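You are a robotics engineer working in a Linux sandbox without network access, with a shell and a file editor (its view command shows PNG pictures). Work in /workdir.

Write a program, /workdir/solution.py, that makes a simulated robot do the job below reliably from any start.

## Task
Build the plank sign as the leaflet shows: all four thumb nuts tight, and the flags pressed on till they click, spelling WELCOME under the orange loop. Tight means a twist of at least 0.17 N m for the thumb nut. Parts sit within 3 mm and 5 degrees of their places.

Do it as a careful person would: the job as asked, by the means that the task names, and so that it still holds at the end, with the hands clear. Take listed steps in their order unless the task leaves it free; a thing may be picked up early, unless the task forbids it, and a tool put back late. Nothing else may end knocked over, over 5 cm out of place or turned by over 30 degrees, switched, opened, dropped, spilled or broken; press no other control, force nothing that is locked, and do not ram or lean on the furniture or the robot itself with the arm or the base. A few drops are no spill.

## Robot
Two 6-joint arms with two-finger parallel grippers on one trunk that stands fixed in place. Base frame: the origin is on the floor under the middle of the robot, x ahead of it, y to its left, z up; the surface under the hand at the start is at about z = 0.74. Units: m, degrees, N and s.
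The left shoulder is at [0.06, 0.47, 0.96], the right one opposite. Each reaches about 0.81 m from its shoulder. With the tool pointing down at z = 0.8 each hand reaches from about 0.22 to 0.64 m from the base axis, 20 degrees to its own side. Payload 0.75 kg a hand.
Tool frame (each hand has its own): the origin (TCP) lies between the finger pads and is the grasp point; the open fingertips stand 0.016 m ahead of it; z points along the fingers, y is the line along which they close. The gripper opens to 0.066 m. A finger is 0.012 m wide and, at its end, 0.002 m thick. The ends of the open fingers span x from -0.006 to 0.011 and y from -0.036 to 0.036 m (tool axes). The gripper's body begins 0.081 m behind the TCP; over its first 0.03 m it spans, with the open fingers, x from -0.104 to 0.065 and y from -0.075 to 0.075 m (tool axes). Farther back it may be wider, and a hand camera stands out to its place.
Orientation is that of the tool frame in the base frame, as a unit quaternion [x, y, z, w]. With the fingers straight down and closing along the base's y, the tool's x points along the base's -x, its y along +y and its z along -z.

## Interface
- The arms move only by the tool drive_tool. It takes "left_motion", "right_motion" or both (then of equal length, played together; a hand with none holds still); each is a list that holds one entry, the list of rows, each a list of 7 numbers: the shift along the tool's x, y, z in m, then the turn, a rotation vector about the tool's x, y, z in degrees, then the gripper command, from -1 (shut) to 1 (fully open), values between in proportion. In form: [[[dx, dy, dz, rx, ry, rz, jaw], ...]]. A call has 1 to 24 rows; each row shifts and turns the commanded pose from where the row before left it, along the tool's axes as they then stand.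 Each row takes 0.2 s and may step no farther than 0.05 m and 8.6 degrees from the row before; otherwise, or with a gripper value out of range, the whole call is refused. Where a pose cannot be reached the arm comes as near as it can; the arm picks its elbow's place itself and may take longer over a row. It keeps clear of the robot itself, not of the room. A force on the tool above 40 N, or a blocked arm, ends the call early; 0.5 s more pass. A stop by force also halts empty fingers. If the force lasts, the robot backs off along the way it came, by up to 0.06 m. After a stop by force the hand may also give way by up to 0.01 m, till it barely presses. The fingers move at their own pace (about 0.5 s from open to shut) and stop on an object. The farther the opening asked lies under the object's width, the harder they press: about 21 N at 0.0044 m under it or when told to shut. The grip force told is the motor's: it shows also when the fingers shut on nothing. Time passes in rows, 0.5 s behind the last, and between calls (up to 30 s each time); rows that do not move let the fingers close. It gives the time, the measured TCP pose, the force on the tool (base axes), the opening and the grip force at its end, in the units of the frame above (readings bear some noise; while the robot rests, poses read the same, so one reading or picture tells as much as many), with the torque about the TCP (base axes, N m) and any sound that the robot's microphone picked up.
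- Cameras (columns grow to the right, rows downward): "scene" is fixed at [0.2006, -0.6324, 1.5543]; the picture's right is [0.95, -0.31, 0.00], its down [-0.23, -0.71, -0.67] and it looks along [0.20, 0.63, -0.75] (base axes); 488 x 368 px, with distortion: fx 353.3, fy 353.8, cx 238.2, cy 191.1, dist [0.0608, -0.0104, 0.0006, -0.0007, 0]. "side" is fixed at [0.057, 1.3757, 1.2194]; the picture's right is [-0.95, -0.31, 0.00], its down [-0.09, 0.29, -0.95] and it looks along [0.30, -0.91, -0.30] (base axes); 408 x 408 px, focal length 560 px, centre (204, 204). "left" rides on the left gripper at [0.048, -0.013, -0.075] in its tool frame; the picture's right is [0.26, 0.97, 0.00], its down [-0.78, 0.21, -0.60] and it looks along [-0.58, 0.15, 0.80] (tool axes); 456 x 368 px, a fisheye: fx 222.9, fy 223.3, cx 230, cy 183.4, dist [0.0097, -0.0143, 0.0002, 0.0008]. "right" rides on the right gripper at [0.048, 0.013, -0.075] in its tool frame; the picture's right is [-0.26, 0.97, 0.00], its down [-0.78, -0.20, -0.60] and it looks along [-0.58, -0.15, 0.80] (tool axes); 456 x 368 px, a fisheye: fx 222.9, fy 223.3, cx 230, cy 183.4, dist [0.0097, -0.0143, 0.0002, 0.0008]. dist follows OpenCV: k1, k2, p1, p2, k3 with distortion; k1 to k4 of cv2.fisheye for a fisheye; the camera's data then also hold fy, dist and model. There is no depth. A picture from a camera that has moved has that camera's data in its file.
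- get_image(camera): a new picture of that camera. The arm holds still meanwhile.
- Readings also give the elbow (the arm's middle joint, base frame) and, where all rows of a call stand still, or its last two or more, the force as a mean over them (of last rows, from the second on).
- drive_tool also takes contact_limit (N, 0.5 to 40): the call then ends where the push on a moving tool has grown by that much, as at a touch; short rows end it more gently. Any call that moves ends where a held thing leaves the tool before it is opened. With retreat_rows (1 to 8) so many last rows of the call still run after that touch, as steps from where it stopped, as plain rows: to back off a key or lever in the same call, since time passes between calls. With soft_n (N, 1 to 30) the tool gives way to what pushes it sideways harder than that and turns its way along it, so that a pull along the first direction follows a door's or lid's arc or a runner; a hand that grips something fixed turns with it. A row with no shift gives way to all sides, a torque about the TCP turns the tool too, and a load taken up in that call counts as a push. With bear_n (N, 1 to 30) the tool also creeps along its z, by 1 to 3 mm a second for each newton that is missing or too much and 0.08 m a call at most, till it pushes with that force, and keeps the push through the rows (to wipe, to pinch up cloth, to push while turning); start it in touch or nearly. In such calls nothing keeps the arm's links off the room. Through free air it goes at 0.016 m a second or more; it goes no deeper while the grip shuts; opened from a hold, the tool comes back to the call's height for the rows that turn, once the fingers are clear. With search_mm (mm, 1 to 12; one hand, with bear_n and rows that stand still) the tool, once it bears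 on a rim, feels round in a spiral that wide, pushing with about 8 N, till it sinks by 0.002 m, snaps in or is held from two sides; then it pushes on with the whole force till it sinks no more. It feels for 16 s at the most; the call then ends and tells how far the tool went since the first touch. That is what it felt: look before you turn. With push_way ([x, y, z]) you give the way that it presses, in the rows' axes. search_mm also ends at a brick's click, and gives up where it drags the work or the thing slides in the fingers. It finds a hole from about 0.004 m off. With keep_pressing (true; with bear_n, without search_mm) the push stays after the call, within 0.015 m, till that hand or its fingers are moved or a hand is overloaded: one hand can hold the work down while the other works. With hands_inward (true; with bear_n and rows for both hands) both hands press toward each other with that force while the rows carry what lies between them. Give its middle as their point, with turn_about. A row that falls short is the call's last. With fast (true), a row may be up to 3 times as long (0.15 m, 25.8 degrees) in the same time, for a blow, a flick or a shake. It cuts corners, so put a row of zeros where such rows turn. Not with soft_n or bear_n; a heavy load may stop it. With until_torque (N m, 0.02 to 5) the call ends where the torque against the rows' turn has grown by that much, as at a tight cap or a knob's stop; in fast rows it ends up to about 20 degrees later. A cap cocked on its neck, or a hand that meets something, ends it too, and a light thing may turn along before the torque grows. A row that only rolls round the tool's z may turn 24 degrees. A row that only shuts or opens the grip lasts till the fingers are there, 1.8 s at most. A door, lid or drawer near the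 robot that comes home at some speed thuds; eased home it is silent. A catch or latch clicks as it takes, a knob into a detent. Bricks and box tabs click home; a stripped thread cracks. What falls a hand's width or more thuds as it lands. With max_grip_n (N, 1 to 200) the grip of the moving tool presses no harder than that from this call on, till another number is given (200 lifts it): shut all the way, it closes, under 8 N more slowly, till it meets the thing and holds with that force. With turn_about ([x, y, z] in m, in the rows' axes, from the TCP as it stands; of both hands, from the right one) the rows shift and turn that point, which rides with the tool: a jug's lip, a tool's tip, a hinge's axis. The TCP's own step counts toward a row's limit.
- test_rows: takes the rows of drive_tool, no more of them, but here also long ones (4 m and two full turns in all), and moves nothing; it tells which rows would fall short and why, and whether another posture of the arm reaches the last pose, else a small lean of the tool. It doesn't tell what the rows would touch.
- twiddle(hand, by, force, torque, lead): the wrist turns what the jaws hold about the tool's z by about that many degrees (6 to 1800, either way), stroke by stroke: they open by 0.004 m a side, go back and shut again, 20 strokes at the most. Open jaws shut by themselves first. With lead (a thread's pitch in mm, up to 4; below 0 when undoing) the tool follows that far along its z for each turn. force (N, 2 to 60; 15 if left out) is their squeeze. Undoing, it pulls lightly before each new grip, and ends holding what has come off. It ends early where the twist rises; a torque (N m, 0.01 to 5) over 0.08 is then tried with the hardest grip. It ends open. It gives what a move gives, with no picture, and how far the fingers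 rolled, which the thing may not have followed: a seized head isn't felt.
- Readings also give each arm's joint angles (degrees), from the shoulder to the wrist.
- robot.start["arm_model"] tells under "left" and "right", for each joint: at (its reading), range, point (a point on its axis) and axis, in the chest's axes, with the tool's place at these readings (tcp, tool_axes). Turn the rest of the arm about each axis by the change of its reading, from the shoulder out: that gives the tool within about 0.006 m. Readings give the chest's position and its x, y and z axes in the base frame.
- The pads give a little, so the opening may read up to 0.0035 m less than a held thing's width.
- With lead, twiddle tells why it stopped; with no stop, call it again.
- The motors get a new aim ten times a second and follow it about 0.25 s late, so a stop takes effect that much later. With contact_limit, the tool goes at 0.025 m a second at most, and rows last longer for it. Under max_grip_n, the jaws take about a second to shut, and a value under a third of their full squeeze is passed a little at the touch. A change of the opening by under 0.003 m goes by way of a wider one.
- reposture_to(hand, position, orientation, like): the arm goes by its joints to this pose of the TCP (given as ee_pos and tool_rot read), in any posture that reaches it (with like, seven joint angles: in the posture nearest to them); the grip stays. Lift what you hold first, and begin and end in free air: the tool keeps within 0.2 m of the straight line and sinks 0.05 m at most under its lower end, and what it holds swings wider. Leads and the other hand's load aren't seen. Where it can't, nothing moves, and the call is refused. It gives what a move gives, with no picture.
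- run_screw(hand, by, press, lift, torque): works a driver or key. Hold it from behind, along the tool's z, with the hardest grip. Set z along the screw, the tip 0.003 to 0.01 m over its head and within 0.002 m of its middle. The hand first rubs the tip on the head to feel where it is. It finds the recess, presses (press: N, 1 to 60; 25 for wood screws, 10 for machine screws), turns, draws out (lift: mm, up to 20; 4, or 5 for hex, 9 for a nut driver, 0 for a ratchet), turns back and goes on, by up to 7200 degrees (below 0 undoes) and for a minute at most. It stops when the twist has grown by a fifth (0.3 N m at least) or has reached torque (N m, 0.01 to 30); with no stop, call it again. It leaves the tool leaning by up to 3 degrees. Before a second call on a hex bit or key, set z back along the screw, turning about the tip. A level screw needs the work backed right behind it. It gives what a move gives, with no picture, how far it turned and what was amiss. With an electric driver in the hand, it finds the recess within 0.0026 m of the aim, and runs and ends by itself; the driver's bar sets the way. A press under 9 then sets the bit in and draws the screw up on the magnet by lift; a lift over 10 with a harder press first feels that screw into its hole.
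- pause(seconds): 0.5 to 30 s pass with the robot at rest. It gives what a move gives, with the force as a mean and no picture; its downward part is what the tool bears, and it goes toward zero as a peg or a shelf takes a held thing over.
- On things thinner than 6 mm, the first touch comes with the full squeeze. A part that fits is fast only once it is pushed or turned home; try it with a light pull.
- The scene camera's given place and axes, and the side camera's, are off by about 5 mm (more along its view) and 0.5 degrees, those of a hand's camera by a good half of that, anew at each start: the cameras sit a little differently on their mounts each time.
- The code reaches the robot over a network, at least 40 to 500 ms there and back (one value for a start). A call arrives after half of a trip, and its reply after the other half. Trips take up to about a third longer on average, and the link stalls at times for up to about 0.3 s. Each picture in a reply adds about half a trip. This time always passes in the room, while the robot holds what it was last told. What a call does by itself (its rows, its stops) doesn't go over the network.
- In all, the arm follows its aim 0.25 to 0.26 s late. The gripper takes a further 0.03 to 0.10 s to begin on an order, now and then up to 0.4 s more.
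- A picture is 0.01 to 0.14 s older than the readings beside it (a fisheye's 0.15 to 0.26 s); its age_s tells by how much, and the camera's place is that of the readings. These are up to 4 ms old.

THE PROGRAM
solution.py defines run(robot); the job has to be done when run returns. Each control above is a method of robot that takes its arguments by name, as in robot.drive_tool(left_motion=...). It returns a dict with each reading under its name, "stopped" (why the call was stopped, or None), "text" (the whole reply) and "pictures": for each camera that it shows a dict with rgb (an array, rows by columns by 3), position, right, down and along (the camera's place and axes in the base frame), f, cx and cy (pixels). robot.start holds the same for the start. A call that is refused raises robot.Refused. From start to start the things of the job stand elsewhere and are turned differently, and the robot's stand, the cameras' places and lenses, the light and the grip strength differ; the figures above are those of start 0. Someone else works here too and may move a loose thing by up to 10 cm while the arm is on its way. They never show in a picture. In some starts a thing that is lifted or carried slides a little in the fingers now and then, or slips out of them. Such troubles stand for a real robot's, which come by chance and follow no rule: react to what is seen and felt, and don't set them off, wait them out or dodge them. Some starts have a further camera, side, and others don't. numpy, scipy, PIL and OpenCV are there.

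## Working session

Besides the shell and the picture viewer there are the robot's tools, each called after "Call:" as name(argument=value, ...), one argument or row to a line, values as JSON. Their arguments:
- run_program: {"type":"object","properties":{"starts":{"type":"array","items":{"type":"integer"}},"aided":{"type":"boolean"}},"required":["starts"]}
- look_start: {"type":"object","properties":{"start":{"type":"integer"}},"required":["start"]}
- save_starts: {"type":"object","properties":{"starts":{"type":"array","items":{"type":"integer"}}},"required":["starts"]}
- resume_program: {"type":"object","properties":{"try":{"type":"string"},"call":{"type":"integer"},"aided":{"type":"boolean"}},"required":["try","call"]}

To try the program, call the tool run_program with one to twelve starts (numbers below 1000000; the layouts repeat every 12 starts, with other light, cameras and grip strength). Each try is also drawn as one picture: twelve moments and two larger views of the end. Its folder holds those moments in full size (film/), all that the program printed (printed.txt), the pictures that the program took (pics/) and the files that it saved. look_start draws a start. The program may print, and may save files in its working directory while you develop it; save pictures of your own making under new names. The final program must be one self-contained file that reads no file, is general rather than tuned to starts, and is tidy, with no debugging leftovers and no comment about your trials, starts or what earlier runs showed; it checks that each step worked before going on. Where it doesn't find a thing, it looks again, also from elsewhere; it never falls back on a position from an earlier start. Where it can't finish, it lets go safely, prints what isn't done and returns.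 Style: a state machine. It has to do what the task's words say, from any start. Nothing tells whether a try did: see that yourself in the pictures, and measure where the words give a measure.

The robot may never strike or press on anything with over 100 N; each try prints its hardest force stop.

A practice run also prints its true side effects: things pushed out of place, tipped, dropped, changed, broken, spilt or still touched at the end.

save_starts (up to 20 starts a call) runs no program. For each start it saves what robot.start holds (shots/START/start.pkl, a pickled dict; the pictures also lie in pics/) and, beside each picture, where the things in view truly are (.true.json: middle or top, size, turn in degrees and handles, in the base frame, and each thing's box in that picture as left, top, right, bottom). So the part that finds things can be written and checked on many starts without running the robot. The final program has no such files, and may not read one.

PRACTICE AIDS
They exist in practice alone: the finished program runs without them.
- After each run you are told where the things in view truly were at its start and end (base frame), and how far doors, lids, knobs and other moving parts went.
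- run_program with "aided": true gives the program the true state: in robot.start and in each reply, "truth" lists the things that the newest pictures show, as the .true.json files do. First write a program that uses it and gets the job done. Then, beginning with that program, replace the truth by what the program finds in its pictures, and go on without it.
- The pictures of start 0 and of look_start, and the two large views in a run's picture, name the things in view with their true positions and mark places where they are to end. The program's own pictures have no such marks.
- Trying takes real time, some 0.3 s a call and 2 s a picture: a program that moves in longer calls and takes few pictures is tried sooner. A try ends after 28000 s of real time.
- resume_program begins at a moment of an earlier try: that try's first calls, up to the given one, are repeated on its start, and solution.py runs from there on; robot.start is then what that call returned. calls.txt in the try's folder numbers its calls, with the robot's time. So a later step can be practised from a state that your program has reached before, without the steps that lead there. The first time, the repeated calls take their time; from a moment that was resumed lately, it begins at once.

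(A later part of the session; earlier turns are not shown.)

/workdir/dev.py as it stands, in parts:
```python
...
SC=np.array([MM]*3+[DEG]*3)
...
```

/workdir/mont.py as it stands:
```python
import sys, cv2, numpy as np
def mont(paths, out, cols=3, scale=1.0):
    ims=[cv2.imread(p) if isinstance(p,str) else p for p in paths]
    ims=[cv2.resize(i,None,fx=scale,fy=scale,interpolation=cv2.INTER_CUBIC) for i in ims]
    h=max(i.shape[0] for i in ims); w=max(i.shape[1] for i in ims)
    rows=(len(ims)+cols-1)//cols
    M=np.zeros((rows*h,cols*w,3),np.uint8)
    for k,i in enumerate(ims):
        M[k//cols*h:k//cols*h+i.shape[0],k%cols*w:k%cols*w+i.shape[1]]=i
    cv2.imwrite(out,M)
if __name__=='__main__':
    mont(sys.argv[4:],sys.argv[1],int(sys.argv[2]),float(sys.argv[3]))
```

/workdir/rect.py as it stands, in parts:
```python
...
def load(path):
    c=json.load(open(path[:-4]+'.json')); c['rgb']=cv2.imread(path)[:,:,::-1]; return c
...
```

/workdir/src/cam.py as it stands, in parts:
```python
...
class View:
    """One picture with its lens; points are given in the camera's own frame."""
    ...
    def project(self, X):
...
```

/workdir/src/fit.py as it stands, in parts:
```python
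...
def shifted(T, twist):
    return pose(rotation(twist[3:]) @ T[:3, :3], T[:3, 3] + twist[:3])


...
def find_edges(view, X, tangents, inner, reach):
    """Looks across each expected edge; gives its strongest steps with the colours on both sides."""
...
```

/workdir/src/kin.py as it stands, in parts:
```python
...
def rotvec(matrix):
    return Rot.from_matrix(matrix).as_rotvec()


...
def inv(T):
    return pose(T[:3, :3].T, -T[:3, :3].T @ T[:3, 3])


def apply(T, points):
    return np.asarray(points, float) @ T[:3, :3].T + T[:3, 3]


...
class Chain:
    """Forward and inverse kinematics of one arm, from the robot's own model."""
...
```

View /workdir/v/a.png

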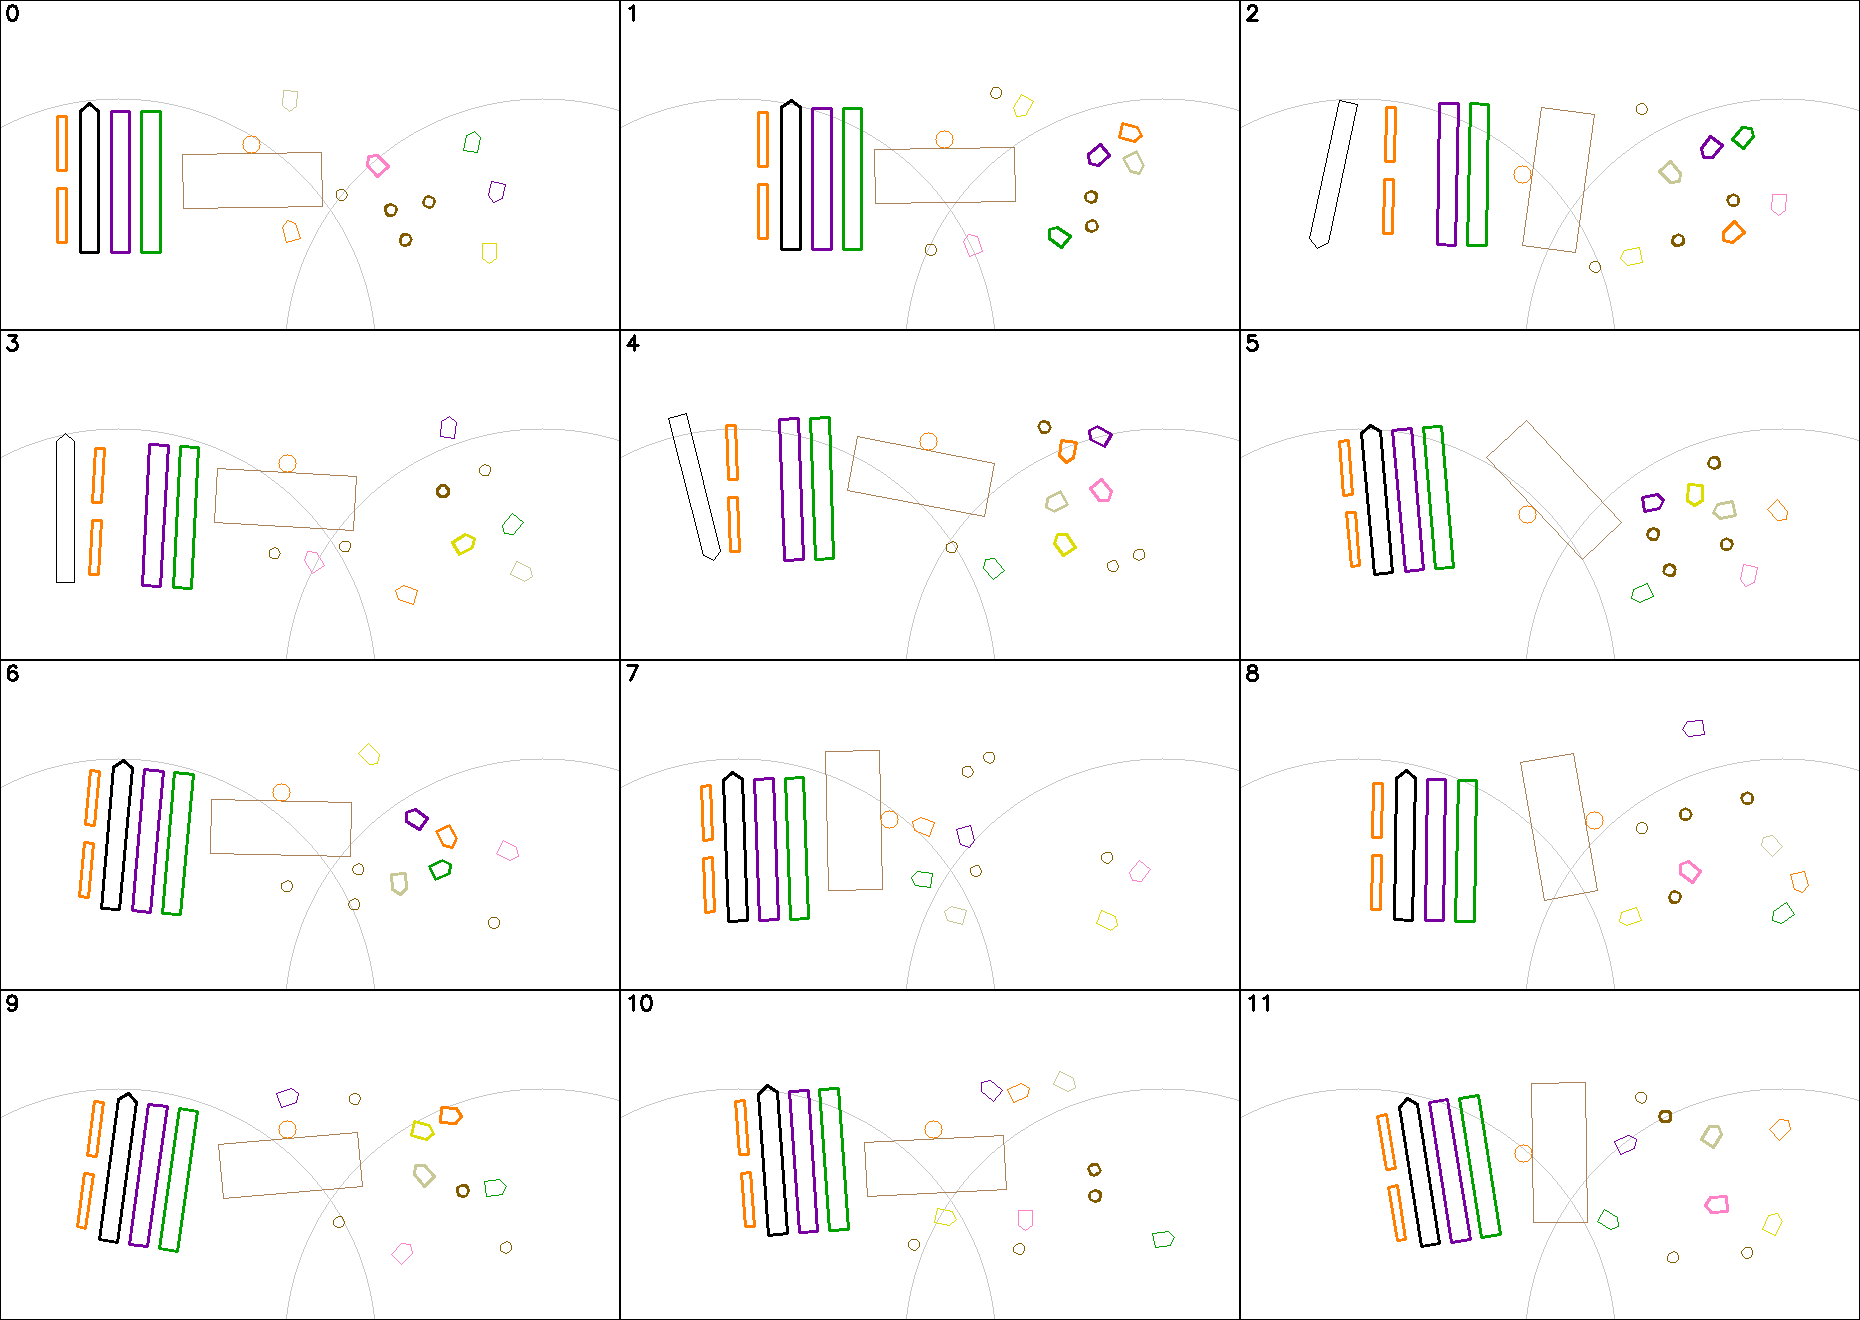

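View /workdir/v/b.png

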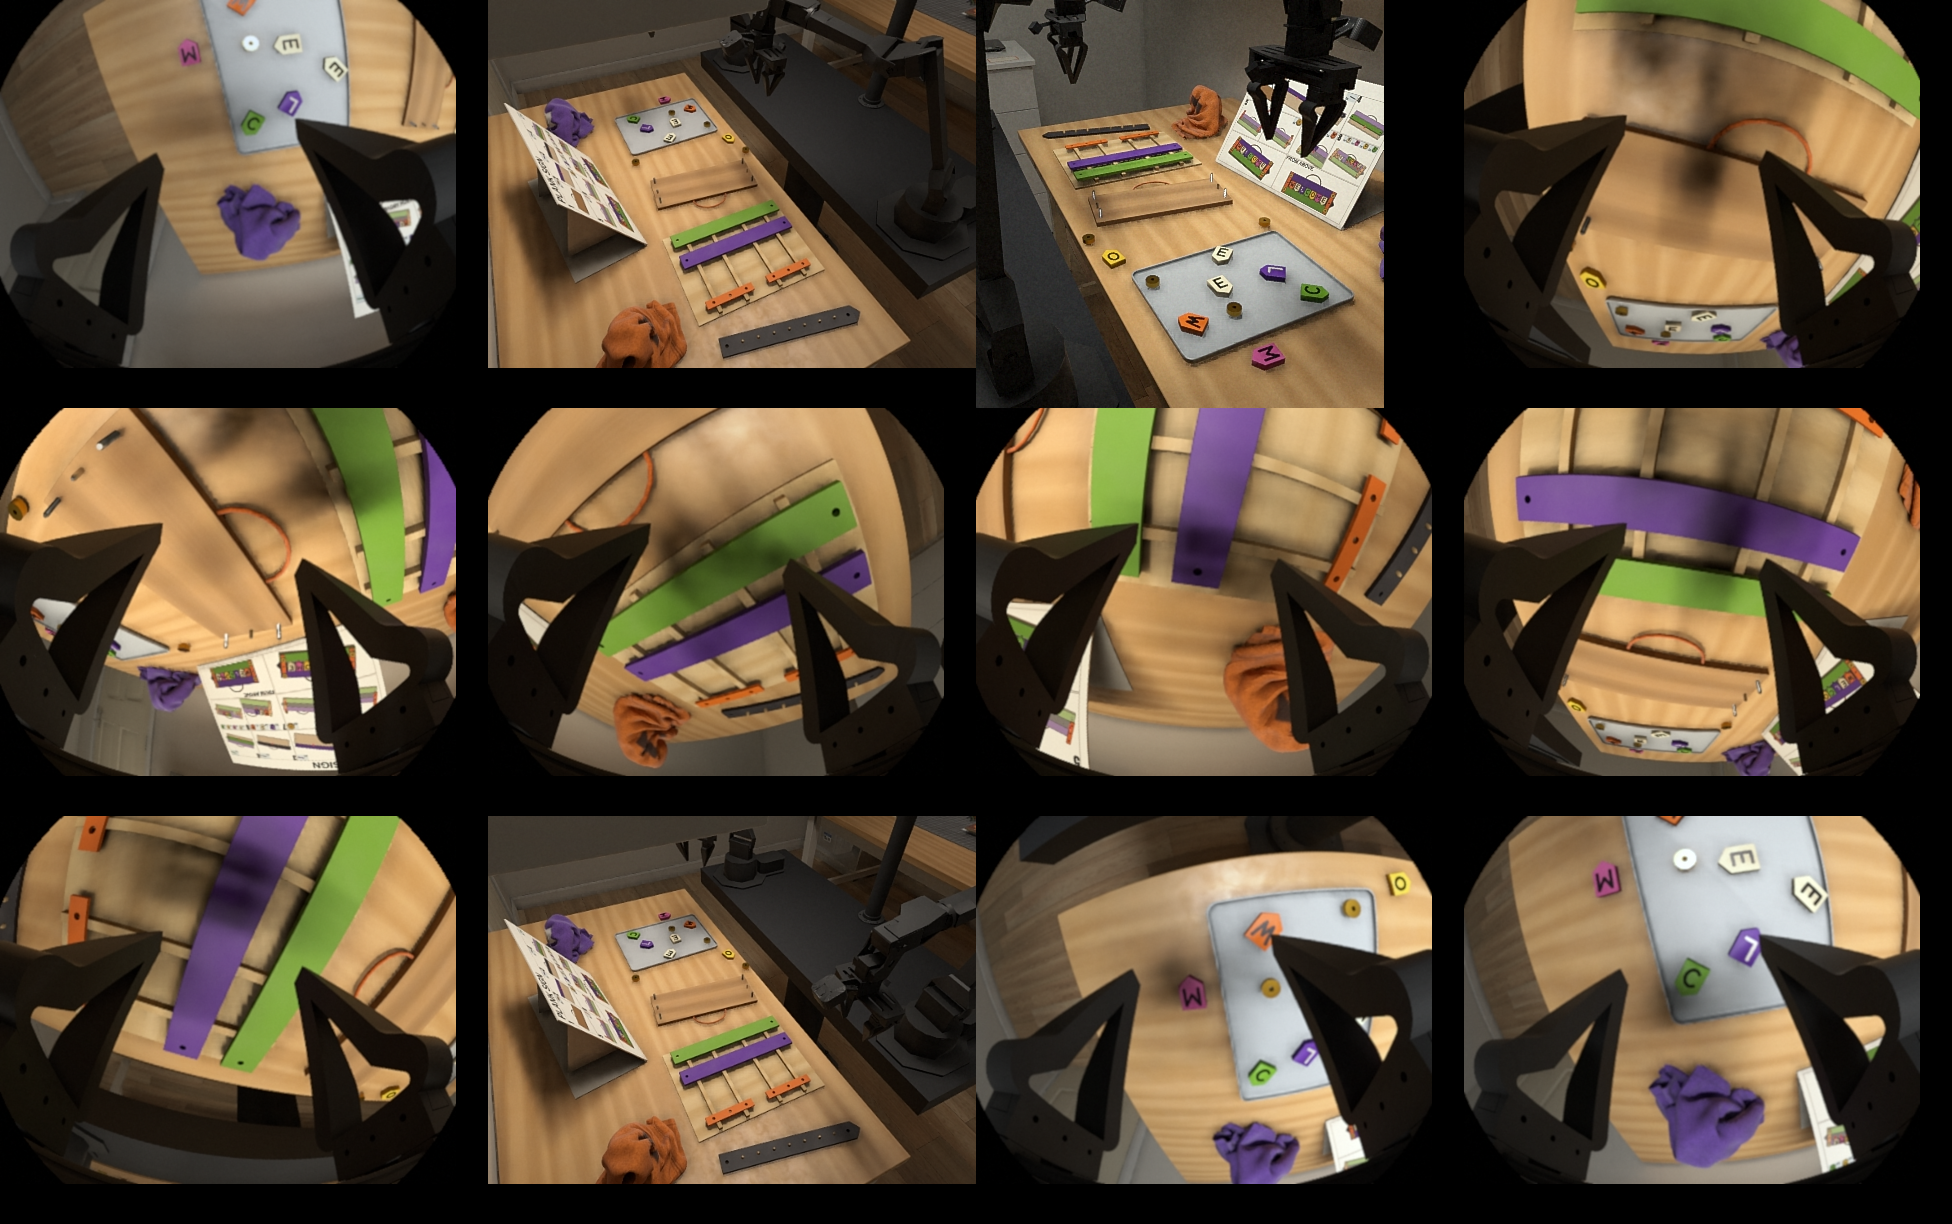

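Call:
save_starts(
  starts=[12,13,14,15,16,17,18,19,20,21,22,23,24,25,26,27,28,29,30,31],
)

```text
shots/12: start.pkl, pics/000_scene.true.json, pics/000_right.true.json, pics/000_left.true.json, pics/000_side.true.json
shots/13: start.pkl, pics/000_scene.true.json, pics/000_right.true.json, pics/000_left.true.json, pics/000_side.true.json
shots/14: start.pkl, pics/000_scene.true.json, pics/000_right.true.json, pics/000_left.true.json, pics/000_side.true.json
shots/15: start.pkl, pics/000_scene.true.json, pics/000_right.true.json, pics/000_left.true.json, pics/000_side.true.json
shots/16: start.pkl, pics/000_scene.true.json, pics/000_right.true.json, pics/000_left.true.json, pics/000_side.true.json
shots/17: start.pkl, pics/000_scene.true.json, pics/000_right.true.json, pics/000_left.true.json, pics/000_side.true.json
shots/18: start.pkl, pics/000_scene.true.json, pics/000_right.true.json, pics/000_left.true.json, pics/000_side.true.json
shots/19: start.pkl, pics/000_scene.true.json, pics/000_right.true.json, pics/000_left.true.json, pics/000_side.true.json
shots/20: start.pkl, pics/000_scene.true.json, pics/000_right.true.json, pics/000_left.true.json, pics/000_side.true.json
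shots/21: start.pkl, pics/000_scene.true.json, pics/000_right.true.json, pics/000_left.true.json, pics/000_side.true.json
shots/22: start.pkl, pics/000_scene.true.json, pics/000_right.true.json, pics/000_left.true.json, pics/000_side.true.json
shots/23: start.pkl, pics/000_scene.true.json, pics/000_right.true.json, pics/000_left.true.json, pics/000_side.true.json
shots/24: start.pkl, pics/000_scene.true.json, pics/000_right.true.json, pics/000_left.true.json, pics/000_side.true.json
shots/25: start.pkl, pics/000_scene.true.json, pics/000_right.true.json, pics/000_left.true.json, pics/000_side.true.json
shots/26: start.pkl, pics/000_scene.true.json, pics/000_right.true.json, pics/000_left.true.json, pics/000_side.true.json
shots/27: start.pkl, pics/000_scene.true.json, pics/000_right.true.json, pics/000_left.true.json, pics/000_side.true.json
shots/28: start.pkl, pics/000_scene.true.json, pics/000_right.true.json, pics/000_left.true.json, pics/000_side.true.json
shots/29: start.pkl, pics/000_scene.true.json, pics/000_right.true.json, pics/000_left.true.json, pics/000_side.true.json
shots/30: start.pkl, pics/000_scene.true.json, pics/000_right.true.json, pics/000_left.true.json, pics/000_side.true.json
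shots/31: start.pkl, pics/000_scene.true.json, pics/000_right.true.json, pics/000_left.true.json, pics/000_side.true.json
```

```bash
cd /workdir && python3 - <<'EOF'
from dev import *
ims=[]
for st in (0,1,2,3):
    S=pickle.load(open(f'shots/{st}/start.pkl','rb'))
    for h in ('left','right'):
        ch=Chain(S['arm_model'][h],np.array(S['chest position'])); p=S['pictures'][h]
        m=inv(ch.home)@View(p).T
        print(st,h,m[:3,3]*1000,np.degrees(rotvec(m[:3,:3])),p['f'],p['cx'],p['cy'],p['rgb'].shape,S[h+'_width'])
        ims.append((((p['rgb'][80:290,20:440,::-1]/255)**.5)*255).astype(np.uint8))
print({k:v for k,v in p.items() if k!='rgb'}); print(S['left_joint angles'],S['left_tool_rot'],S['left_ee_pos'])
mont(ims[:4],'v/a.png',2,2)
EOF
```

```text
0 left [ 47.4  -13.02 -74.9 ] [-31.16 -23.94  72.42] 222.9 230.0 183.4 (368, 456, 3) 0.066
0 right [ 49.3   12.39 -74.99] [-25.68 -33.34 100.76] 222.9 230.0 183.4 (368, 456, 3) 0.066
1 left [ 47.64 -13.2  -74.86] [-31.06 -23.92  72.39] 222.9 230.0 183.4 (368, 456, 3) 0.066
1 right [ 47.87  12.26 -72.91] [-25.56 -33.35 100.76] 222.9 230.0 183.4 (368, 456, 3) 0.066
2 left [ 48.75 -13.28 -75.01] [-31.12 -23.96  72.42] 222.9 230.0 183.4 (368, 456, 3) 0.066
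2 right [ 48.02  13.83 -75.05] [-25.62 -33.37 100.76] 222.9 230.0 183.4 (368, 456, 3) 0.066
3 left [ 48.26 -13.41 -74.93] [-31.15 -23.94  72.42] 222.9 230.0 183.4 (368, 456, 3) 0.0659
3 right [ 48.72  13.93 -75.16] [-25.67 -33.3  100.77] 222.9 230.0 183.4 (368, 456, 3) 0.0659
{'position': array([ 0.28, -0.11,  1.07]), 'right': array([ 0.25,  0.97, -0.01]), 'down': array([ 0.78, -0.19,  0.59]), 'along': array([ 0.57, -0.16, -0.81]), 'f': 222.9, 'cx': 230.0, 'cy': 183.4, 'fy': 223.3, 'dist': array([ 0.01, -0.01,  0.  ,  0.  ]), 'model': 'fisheye', 'age_s': 0.174}
[51.4, 13.9, 0.0, 79.4, 0.0, 87.7, 51.2] [0.002, 1.0, 0.006, -0.004] [0.3256, 0.137, 1.0203]
```

View /workdir/v/a.png

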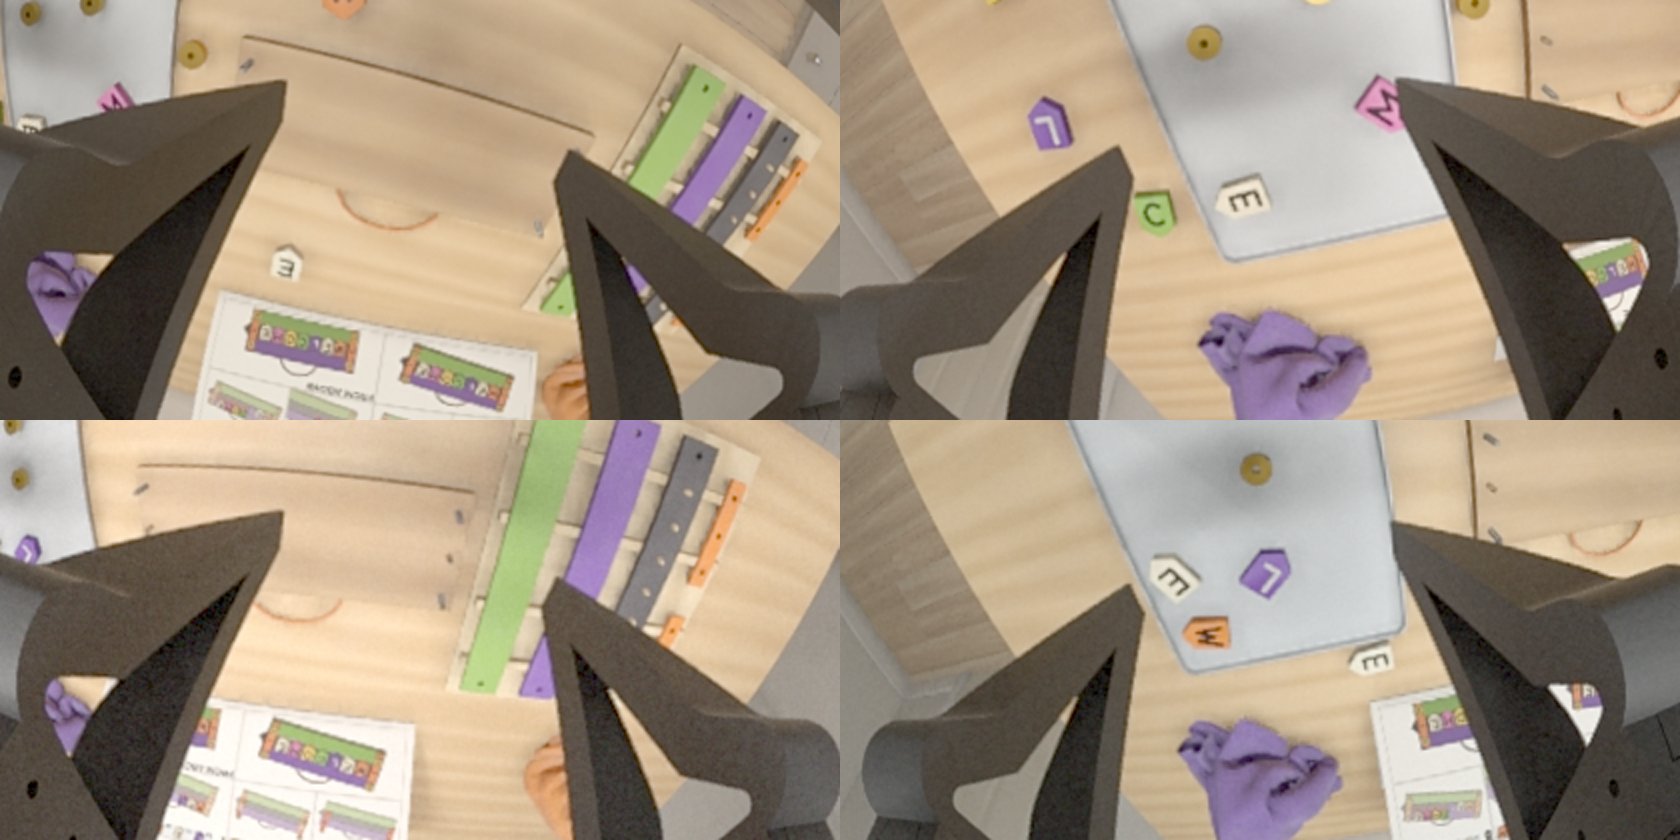

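```bash
cd /workdir && cat > fing.py <<'EOF'
from dev import *
from scipy.optimize import least_squares
from scipy.sparse import lil_matrix
L0=np.array([[(9.5,2,15),(16,15,-18)],[(9.5,0,15),(-2,0,15)],[(-2,0,15),(-10,3,-17)]],float)*MM
V=[]
for st in range(32):
    S=pickle.load(open(f'shots/{st}/start.pkl','rb'))
    for h in ('left','right'):
        ch=Chain(S['arm_model'][h],np.array(S['chest position'])); v=View(S['pictures'][h]); v.m0=inv(ch.home)@v.T; v.w=S[h+'_width']; v.h=h; v.x=np.zeros(6); V.append(v)
t=np.linspace(.15,.85,10)[:,None,None]
def pts(L,w):
    P=(L[:,0]*(1-t)+L[:,1]*t).reshape(-1,3); tan=np.tile(L[:,1]-L[:,0],(len(t),1)); tan/=np.linalg.norm(tan,axis=1)[:,None]
    I=P+.005*(np.array([3,4,0])*MM-P)
    out=[np.vstack([(a+[0,w/2*k,0])*[1,s,1] for s in (-1,1)]) for a,k in ((P,1),(tan,0),(I,1))]
    return out
L=L0.copy()
for reach in (12,6,3,3):
    for v in V:
        F=inv(shifted(v.m0,v.x)); P,tan,I=pts(L,v.w)
        f=find_edges(v,apply(F,P),tan@F[:3,:3].T,apply(F,I),reach)
        m=f['strength']*(f['inside'].max(2)<70)*(f['outside'].sum(2)>2*f['inside'].sum(2)); b=m.argmax(1); r=np.arange(len(b))
        v.n=f['normal']; v.place=(f['at']*v.n).sum(1)+f['offset'][r,b]; v.wt=(m[r,b]>1.)*1.
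    def res(x):
        LL=x[:18].reshape(3,2,3)*MM; out=[(x[:18]-L0.ravel()/MM)/5]
        for i,v in enumerate(V):
            p=x[18+6*i:24+6*i]; F=inv(shifted(v.m0,p*SC)); P=pts(LL,v.w)[0]
            out+=[((v.project(apply(F,P))*v.n).sum(1)-v.place)*v.wt/.4,p/[1.7,1.7,1.7,.15,.15,.15]/3]
        return np.concatenate(out)
    sp=lil_matrix((18+66*len(V),18+6*len(V))); sp[:,:18]=1
    for i in range(len(V)): sp[18+66*i:84+66*i,18+6*i:24+6*i]=1
    x=np.r_[L.ravel()/MM,np.concatenate([v.x/SC for v in V])]
    s=least_squares(res,x,jac_sparsity=sp,loss='soft_l1',max_nfev=25); x=s.x
    L=x[:18].reshape(3,2,3)*MM
    for i,v in enumerate(V): v.x=x[18+6*i:24+6*i]*SC
    X=x[18:].reshape(-1,6); print(L.reshape(3,6)/MM,'\n',X[::2].mean(0),X[1::2].mean(0),X.std(0),np.median(np.abs(s.fun))*.4,np.mean([v.wt.mean() for v in V]))
G=np.array([v.m0[:3,3] for v in V])/MM
for k in (0,1): print(G[k::2].mean(0),G[k::2].std(0),(G+X[:,:3])[k::2].mean(0),(G+X[:,:3])[k::2].std(0))
for st in (0,2,4,7,8): print(st,X[2*st],X[2*st+1])
EOF
time python3 fing.py; python3 cal4.py 2>&1 | grep -A6 '^f ' | head -8
```

```text
[[ 12.74   8.96  -0.8   18.41  19.22 -27.29]
 [  1.38   0.44  17.65  -7.96   0.43  16.67]
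 [ -2.32   0.83  11.45 -11.98   3.34 -15.16]] 
 [ 0.28  0.31  0.48 -0.03  0.03  0.16] [ 0.06 -0.2   0.02 -0.18 -0.02 -0.01] [2.57 1.99 3.11 0.38 0.24 0.77] 0.09709795328648596 0.95703125
[[ 18.39  12.2  -20.58  20.18  16.91 -31.04]
 [-14.11  -0.51  15.12  -5.29   0.15   6.35]
 [ -0.12  -0.38  13.19  -7.95   1.67 -10.39]] 
 [ 0.16  0.67  0.43  0.04 -0.01  0.1 ] [-0.22 -0.25  0.22 -0.17 -0.    0.22] [2.71 2.57 2.99 0.2  0.27 1.21] 0.09102154078448413 0.9531250000000001
[[ 14.25   5.32  -0.46  16.99  11.87 -15.02]
 [  9.5    0.01  14.99  -2.01   0.01  14.99]
 [ -0.41  -0.4   11.95  -9.58   2.06 -14.34]] 
 [ 0.09  0.41  0.29 -0.05  0.01 -0.  ] [-0.29 -0.32 -0.19 -0.04 -0.01  0.03] [2.58 1.86 2.98 0.12 0.11 0.24] 0.031003514416711283 0.6557291666666667
[[ 15.69  12.07 -12.35  17.13  14.68 -19.61]
 [ -1.87  -0.59  14.17 -11.74  -0.82  13.37]
 [ -0.39  -0.51  10.04  -7.28   1.34  -9.74]] 
 [ 0.2   0.39  0.55 -0.08  0.02 -0.06] [-0.1  -0.44 -0.09 -0.09 -0.03  0.04] [2.58 1.85 3.01 0.18 0.23 0.22] 0.0740274629870612 0.9763020833333333
[ 48.19 -12.82 -74.82] [0.57 0.51 0.17] [ 48.39 -12.43 -74.27] [2.43 1.52 2.97]
[ 48.24  12.81 -74.95] [0.75 0.78 0.39] [ 48.13  12.36 -75.04] [2.41 1.76 2.87]
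0 [ 0.34 -0.07  1.29 -0.02  0.22  0.08] [-0.74 -0.3  -0.68 -0.11 -0.07 -0.12]
2 [-2.17  1.56  0.23  0.16 -0.01 -0.15] [ 0.09 -0.72  0.36 -0.24 -0.19 -0.11]
4 [ 0.12  3.02  0.33  0.13  0.34 -0.18] [-0.15 -2.79  5.23 -0.13 -0.09  0.04]
7 [ 2.99 -1.08 -2.01 -0.05 -0.11 -0.09] [-0.06  1.15  2.79  0.17 -0.01  0.01]
8 [-2.95  2.69  4.33  0.   -0.11 -0.23] [ 1.27 -0.98 -2.03  0.08 -0.27 -0.16]
f [1.32 1.05 1.21 0.22 0.26 0.31] [np.float64(0.52), np.float64(0.45), np.float64(1.32), np.float64(1.85), np.float64(1.09)]
0 [ 0.05 -0.   -0.46 -0.13 -0.34  3.13] [-0.81 -0.77 -2.06] [-0.12 -0.05 -0.09] [-5.05  0.57 -3.64] g [ 0.21 -0.2  -0.73 -0.27] b [-0.02 -0.03 -0.03 -0.12  0.   -0.03] l [0. 0. 0. 0. 0. 0.]
2 [ 0.53  0.4  -0.38 -2.48 -0.35 -3.8 ] [-2.29  0.43 -2.69] [0.09 0.16 0.11] [-2.98 -2.48 -0.4 ] g [ 0.04 -0.12 -0.39 -0.07] b [ 0.01  0.01  0.08 -0.02  0.06  0.  ] l [0. 0. 0. 0. 0. 0.]
4 [ 0.39 -2.25  0.68 -1.97  2.56  1.36] [-1.28  2.34 -4.47] [ 0.13 -0.05 -0.04] [  0.68  -1.2  -11.6 ] g [ 1.21 -1.37 -0.36  0.14] b [-0.13 -0.05 -0.15 -0.17 -0.01 -0.16] l [0. 0. 0. 0. 0. 0.]
7 [ 1.57  0.08 -2.23 -5.43  1.04  0.14] [ 3.28 -2.23 -4.85] [-0.11 -0.28 -0.  ] [ 3.07 -5.68 -3.52] g [-0.28  1.63  1.72  1.08] b [-0.34 -0.23 -0.33 -0.28 -0.24 -0.46] l [0. 0. 0. 0. 0. 0.]
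8 [ 1.34 -0.8   0.14 -4.79 -0.03 -1.25] [-2.92  2.06  0.48] [ 0.05 -0.02  0.03] [-1.89 -3.93 -2.98] g [ 0.67 -0.42 -0.88  0.4 ] b [-0.12 -0.19 -0.28 -0.08 -0.14 -0.13] l [0. 0. 0. 0. 0. 0.]
gb [0.99 0.7  1.09 0.18 0.19 0.19] [np.float64(0.51), np.float64(0.44), np.float64(1.07), np.float64(1.33), np.float64(0.9)]
real	0m27.806s
user	0m27.408s
sys	0m0.528s
```

```bash
cd /workdir && sed -i 's|out=\[(x\[:18\]-L0.ravel()/MM)/5\]|out=[(x[:18]-L0.ravel()/MM)/SP]|; s|^V=\[\]|V=[]; SP=np.array([5,5,.001,5,5,.001,.001,5,5,.001,5,5,5,5,.001,5,5,.001])|; s|(9.5,0,15),(-2,0,15)|(9,0,15),(-1.5,0,15)|' fing.py && sed -i 's|loss=.soft_l1.,max_nfev=25|loss="soft_l1",max_nfev=40,x_scale="jac"|; s|for reach in (12,6,3,3)|for reach in (12,6,4,3,3)|' fing.py && time python3 fing.py | tail -11
```

```text
[[  9.49   1.44  15.    16.49  14.34 -18.  ]
 [  9.    -0.6   14.4   -1.5   -0.68  13.63]
 [  0.77  -0.74  15.   -10.43   2.24 -17.  ]] 
 [ 0.18  0.45  0.19 -0.08  0.05 -0.01] [-0.24 -0.31 -0.11 -0.06 -0.05  0.07] [2.62 1.91 2.9  0.14 0.15 0.27] 0.08293813489790125 0.9924479166666667
[ 48.19 -12.82 -74.82] [0.57 0.51 0.17] [ 48.37 -12.37 -74.63] [2.55 1.64 2.6 ]
[ 48.24  12.81 -74.95] [0.75 0.78 0.39] [ 47.99  12.5  -75.06] [2.32 1.76 3.04]
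0 [ 0.15 -0.13  1.19 -0.04  0.23  0.12] [-0.92 -0.15 -0.76 -0.06 -0.06 -0.12]
2 [-2.57  1.32  0.04  0.06  0.16 -0.18] [-0.21 -0.78  0.15 -0.29 -0.06 -0.18]
4 [ 0.16  3.27  0.28  0.26  0.16 -0.06] [-0.54 -0.79  7.14 -0.1   0.03  1.62]
7 [ 2.9  -1.32 -2.   -0.12 -0.17 -0.13] [-0.39  1.18  2.59  0.17  0.18 -0.03]
8 [-3.3   2.88  4.06  0.08  0.13 -0.09] [ 0.77 -0.94 -2.32  0.09  0.02 -0.2 ]
real	0m24.943s
user	0m24.706s
sys	0m0.395s
```

```bash
cd /workdir && sed -i 's|SP=np.array(\[5,5,.001,5,5,.001,.001,5,5,.001,5,5,|SP=np.array([5,5,.001,5,5,.001,.001,.001,5,.001,5,5,|; s|(9,0,15),(-1.5,0,15)|(8,0,15),(-2.5,0,15)|' fing.py && time python3 fing.py | tail -11; grep -n "jaw\|width" src/e1.py | head; python3 - <<'EOF'
import pickle
log=pickle.load(open('/workdir/runs/004_start0/log.pkl','rb'))
print([(l['h'],l['w'],l['T'][2,3].round(3)) for l in log if l['kind']=='pic'])
EOF
```

```text
[[  9.34   2.67  15.    16.33  15.58 -18.  ]
 [  8.    -0.    16.12  -2.5   -0.05  15.16]
 [ -0.5    0.03  15.   -11.74   3.02 -17.  ]] 
 [0.22 0.59 0.14 0.01 0.07 0.26] [-0.05 -0.06 -0.16 -0.06 -0.04  0.07] [2.55 2.62 2.95 0.33 0.22 1.11] 0.08360680579151746 0.9867187500000001
[ 48.19 -12.82 -74.82] [0.57 0.51 0.17] [ 48.41 -12.23 -74.68] [2.39 3.07 2.65]
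[ 48.24  12.81 -74.95] [0.75 0.78 0.39] [ 48.19  12.74 -75.11] [2.37 1.79 3.09]
0 [ 0.4  -0.32  1.17 -0.01  0.19  0.13] [-0.7   0.04 -0.81 -0.08 -0.07 -0.13]
2 [-2.35  1.09  0.04  0.06  0.12 -0.18] [ 0.03 -0.46  0.14 -0.26 -0.09 -0.15]
4 [ 0.37  3.02  0.29  0.23  0.14 -0.08] [-0.36 -0.6   7.23 -0.11  0.05  1.61]
7 [ 3.13 -1.44 -2.17 -0.06 -0.1  -0.1 ] [-0.19  1.48  2.61  0.18  0.17 -0.03]
8 [-3.12  2.7   4.12  0.09  0.12 -0.09] [ 0.99 -0.69 -2.42  0.09  0.02 -0.19]
28:        L.jaw=j; L.go(L.C,hold=3); L.pic('jaw')
34:        R.jaw=j; R.go(R.C,hold=3); R.pic('jaw')
[('right', 0.066, np.float64(1.0)), ('left', 0.066, np.float64(0.921)), ('left', 0.066, np.float64(0.885)), ('left', 0.066, np.float64(0.814)), ('left', 0.066, np.float64(0.816)), ('left', 0.066, np.float64(0.81)), ('left', 0.066, np.float64(0.832)), ('left', 0.066, np.float64(0.91)), ('left', 0.066, np.float64(0.819)), ('left', 0.066, np.float64(0.799)), ('left', 0.066, np.float64(0.798)), ('left', 0.066, np.float64(0.817)), ('left', 0.066, np.float64(0.796)), ('left', 0.066, np.float64(0.798)), ('left', 0.066, np.float64(0.837)), ('left', 0.066, np.float64(0.826)), ('left', 0.066, np.float64(0.827)), ('left', 0.066, np.float64(0.83)), ('left', 0.066, np.float64(0.828)), ('left', 0.066, np.float64(0.826)), ('left', 0.066, np.float64(0.826)), ('left', 0.066, np.float64(0.826)), ('left', 0.066, np.float64(0.827)), ('left', 0.066, np.float64(0.83)), ('left', 0.066, np.float64(0.83)), ('left', 0.066, np.float64(0.83)), ('left', 0.066, np.float64(0.83)), ('left', 0.066, np.float64(0.83)), ('left', 0.066, np.float64(0.83)), ('left', 0.066, np.float64(0.83)), ('left', 0.066, np.float64(0.831)), ('left', 0.066, np.float64(0.83)), ('left', 0.066, np.float64(0.831)), ('left', 0.066, np.float64(0.833)), ('left', 0.066,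 np.float64(0.834)), ('left', 0.066, np.float64(0.832)), ('left', 0.066, np.float64(0.828)), ('left', 0.066, np.float64(0.823)), ('left', 0.066, np.float64(0.823)), ('left', 0.066, np.float64(0.825)), ('left', 0.066, np.float64(0.825)), ('left', 0.066, np.float64(0.826)), ('left', 0.066, np.float64(0.826)), ('left', 0.066, np.float64(0.826)), ('left', 0.066, np.float64(0.827)), ('left', 0.066, np.float64(0.827)), ('left', 0.066, np.float64(0.827)), ('left', 0.066, np.float64(0.828)), ('left', 0.0499, np.float64(0.828)), ('left', 0.033, np.float64(0.828)), ('left', 0.0169, np.float64(0.828)), ('left', 0.0, np.float64(0.828)), ('right', 0.066, np.float64(0.802)), ('right', 0.066, np.float64(0.784)), ('right', 0.066, np.float64(0.792)), ('right', 0.066, np.float64(0.786)), ('right', 0.0499, np.float64(0.787)), ('right', 0.033, np.float64(0.787)), ('right', 0.0169, np.float64(0.788)), ('right', 0.0, np.float64(0.787))]
real	0m29.269s
user	0m29.097s
sys	0m0.332s
```

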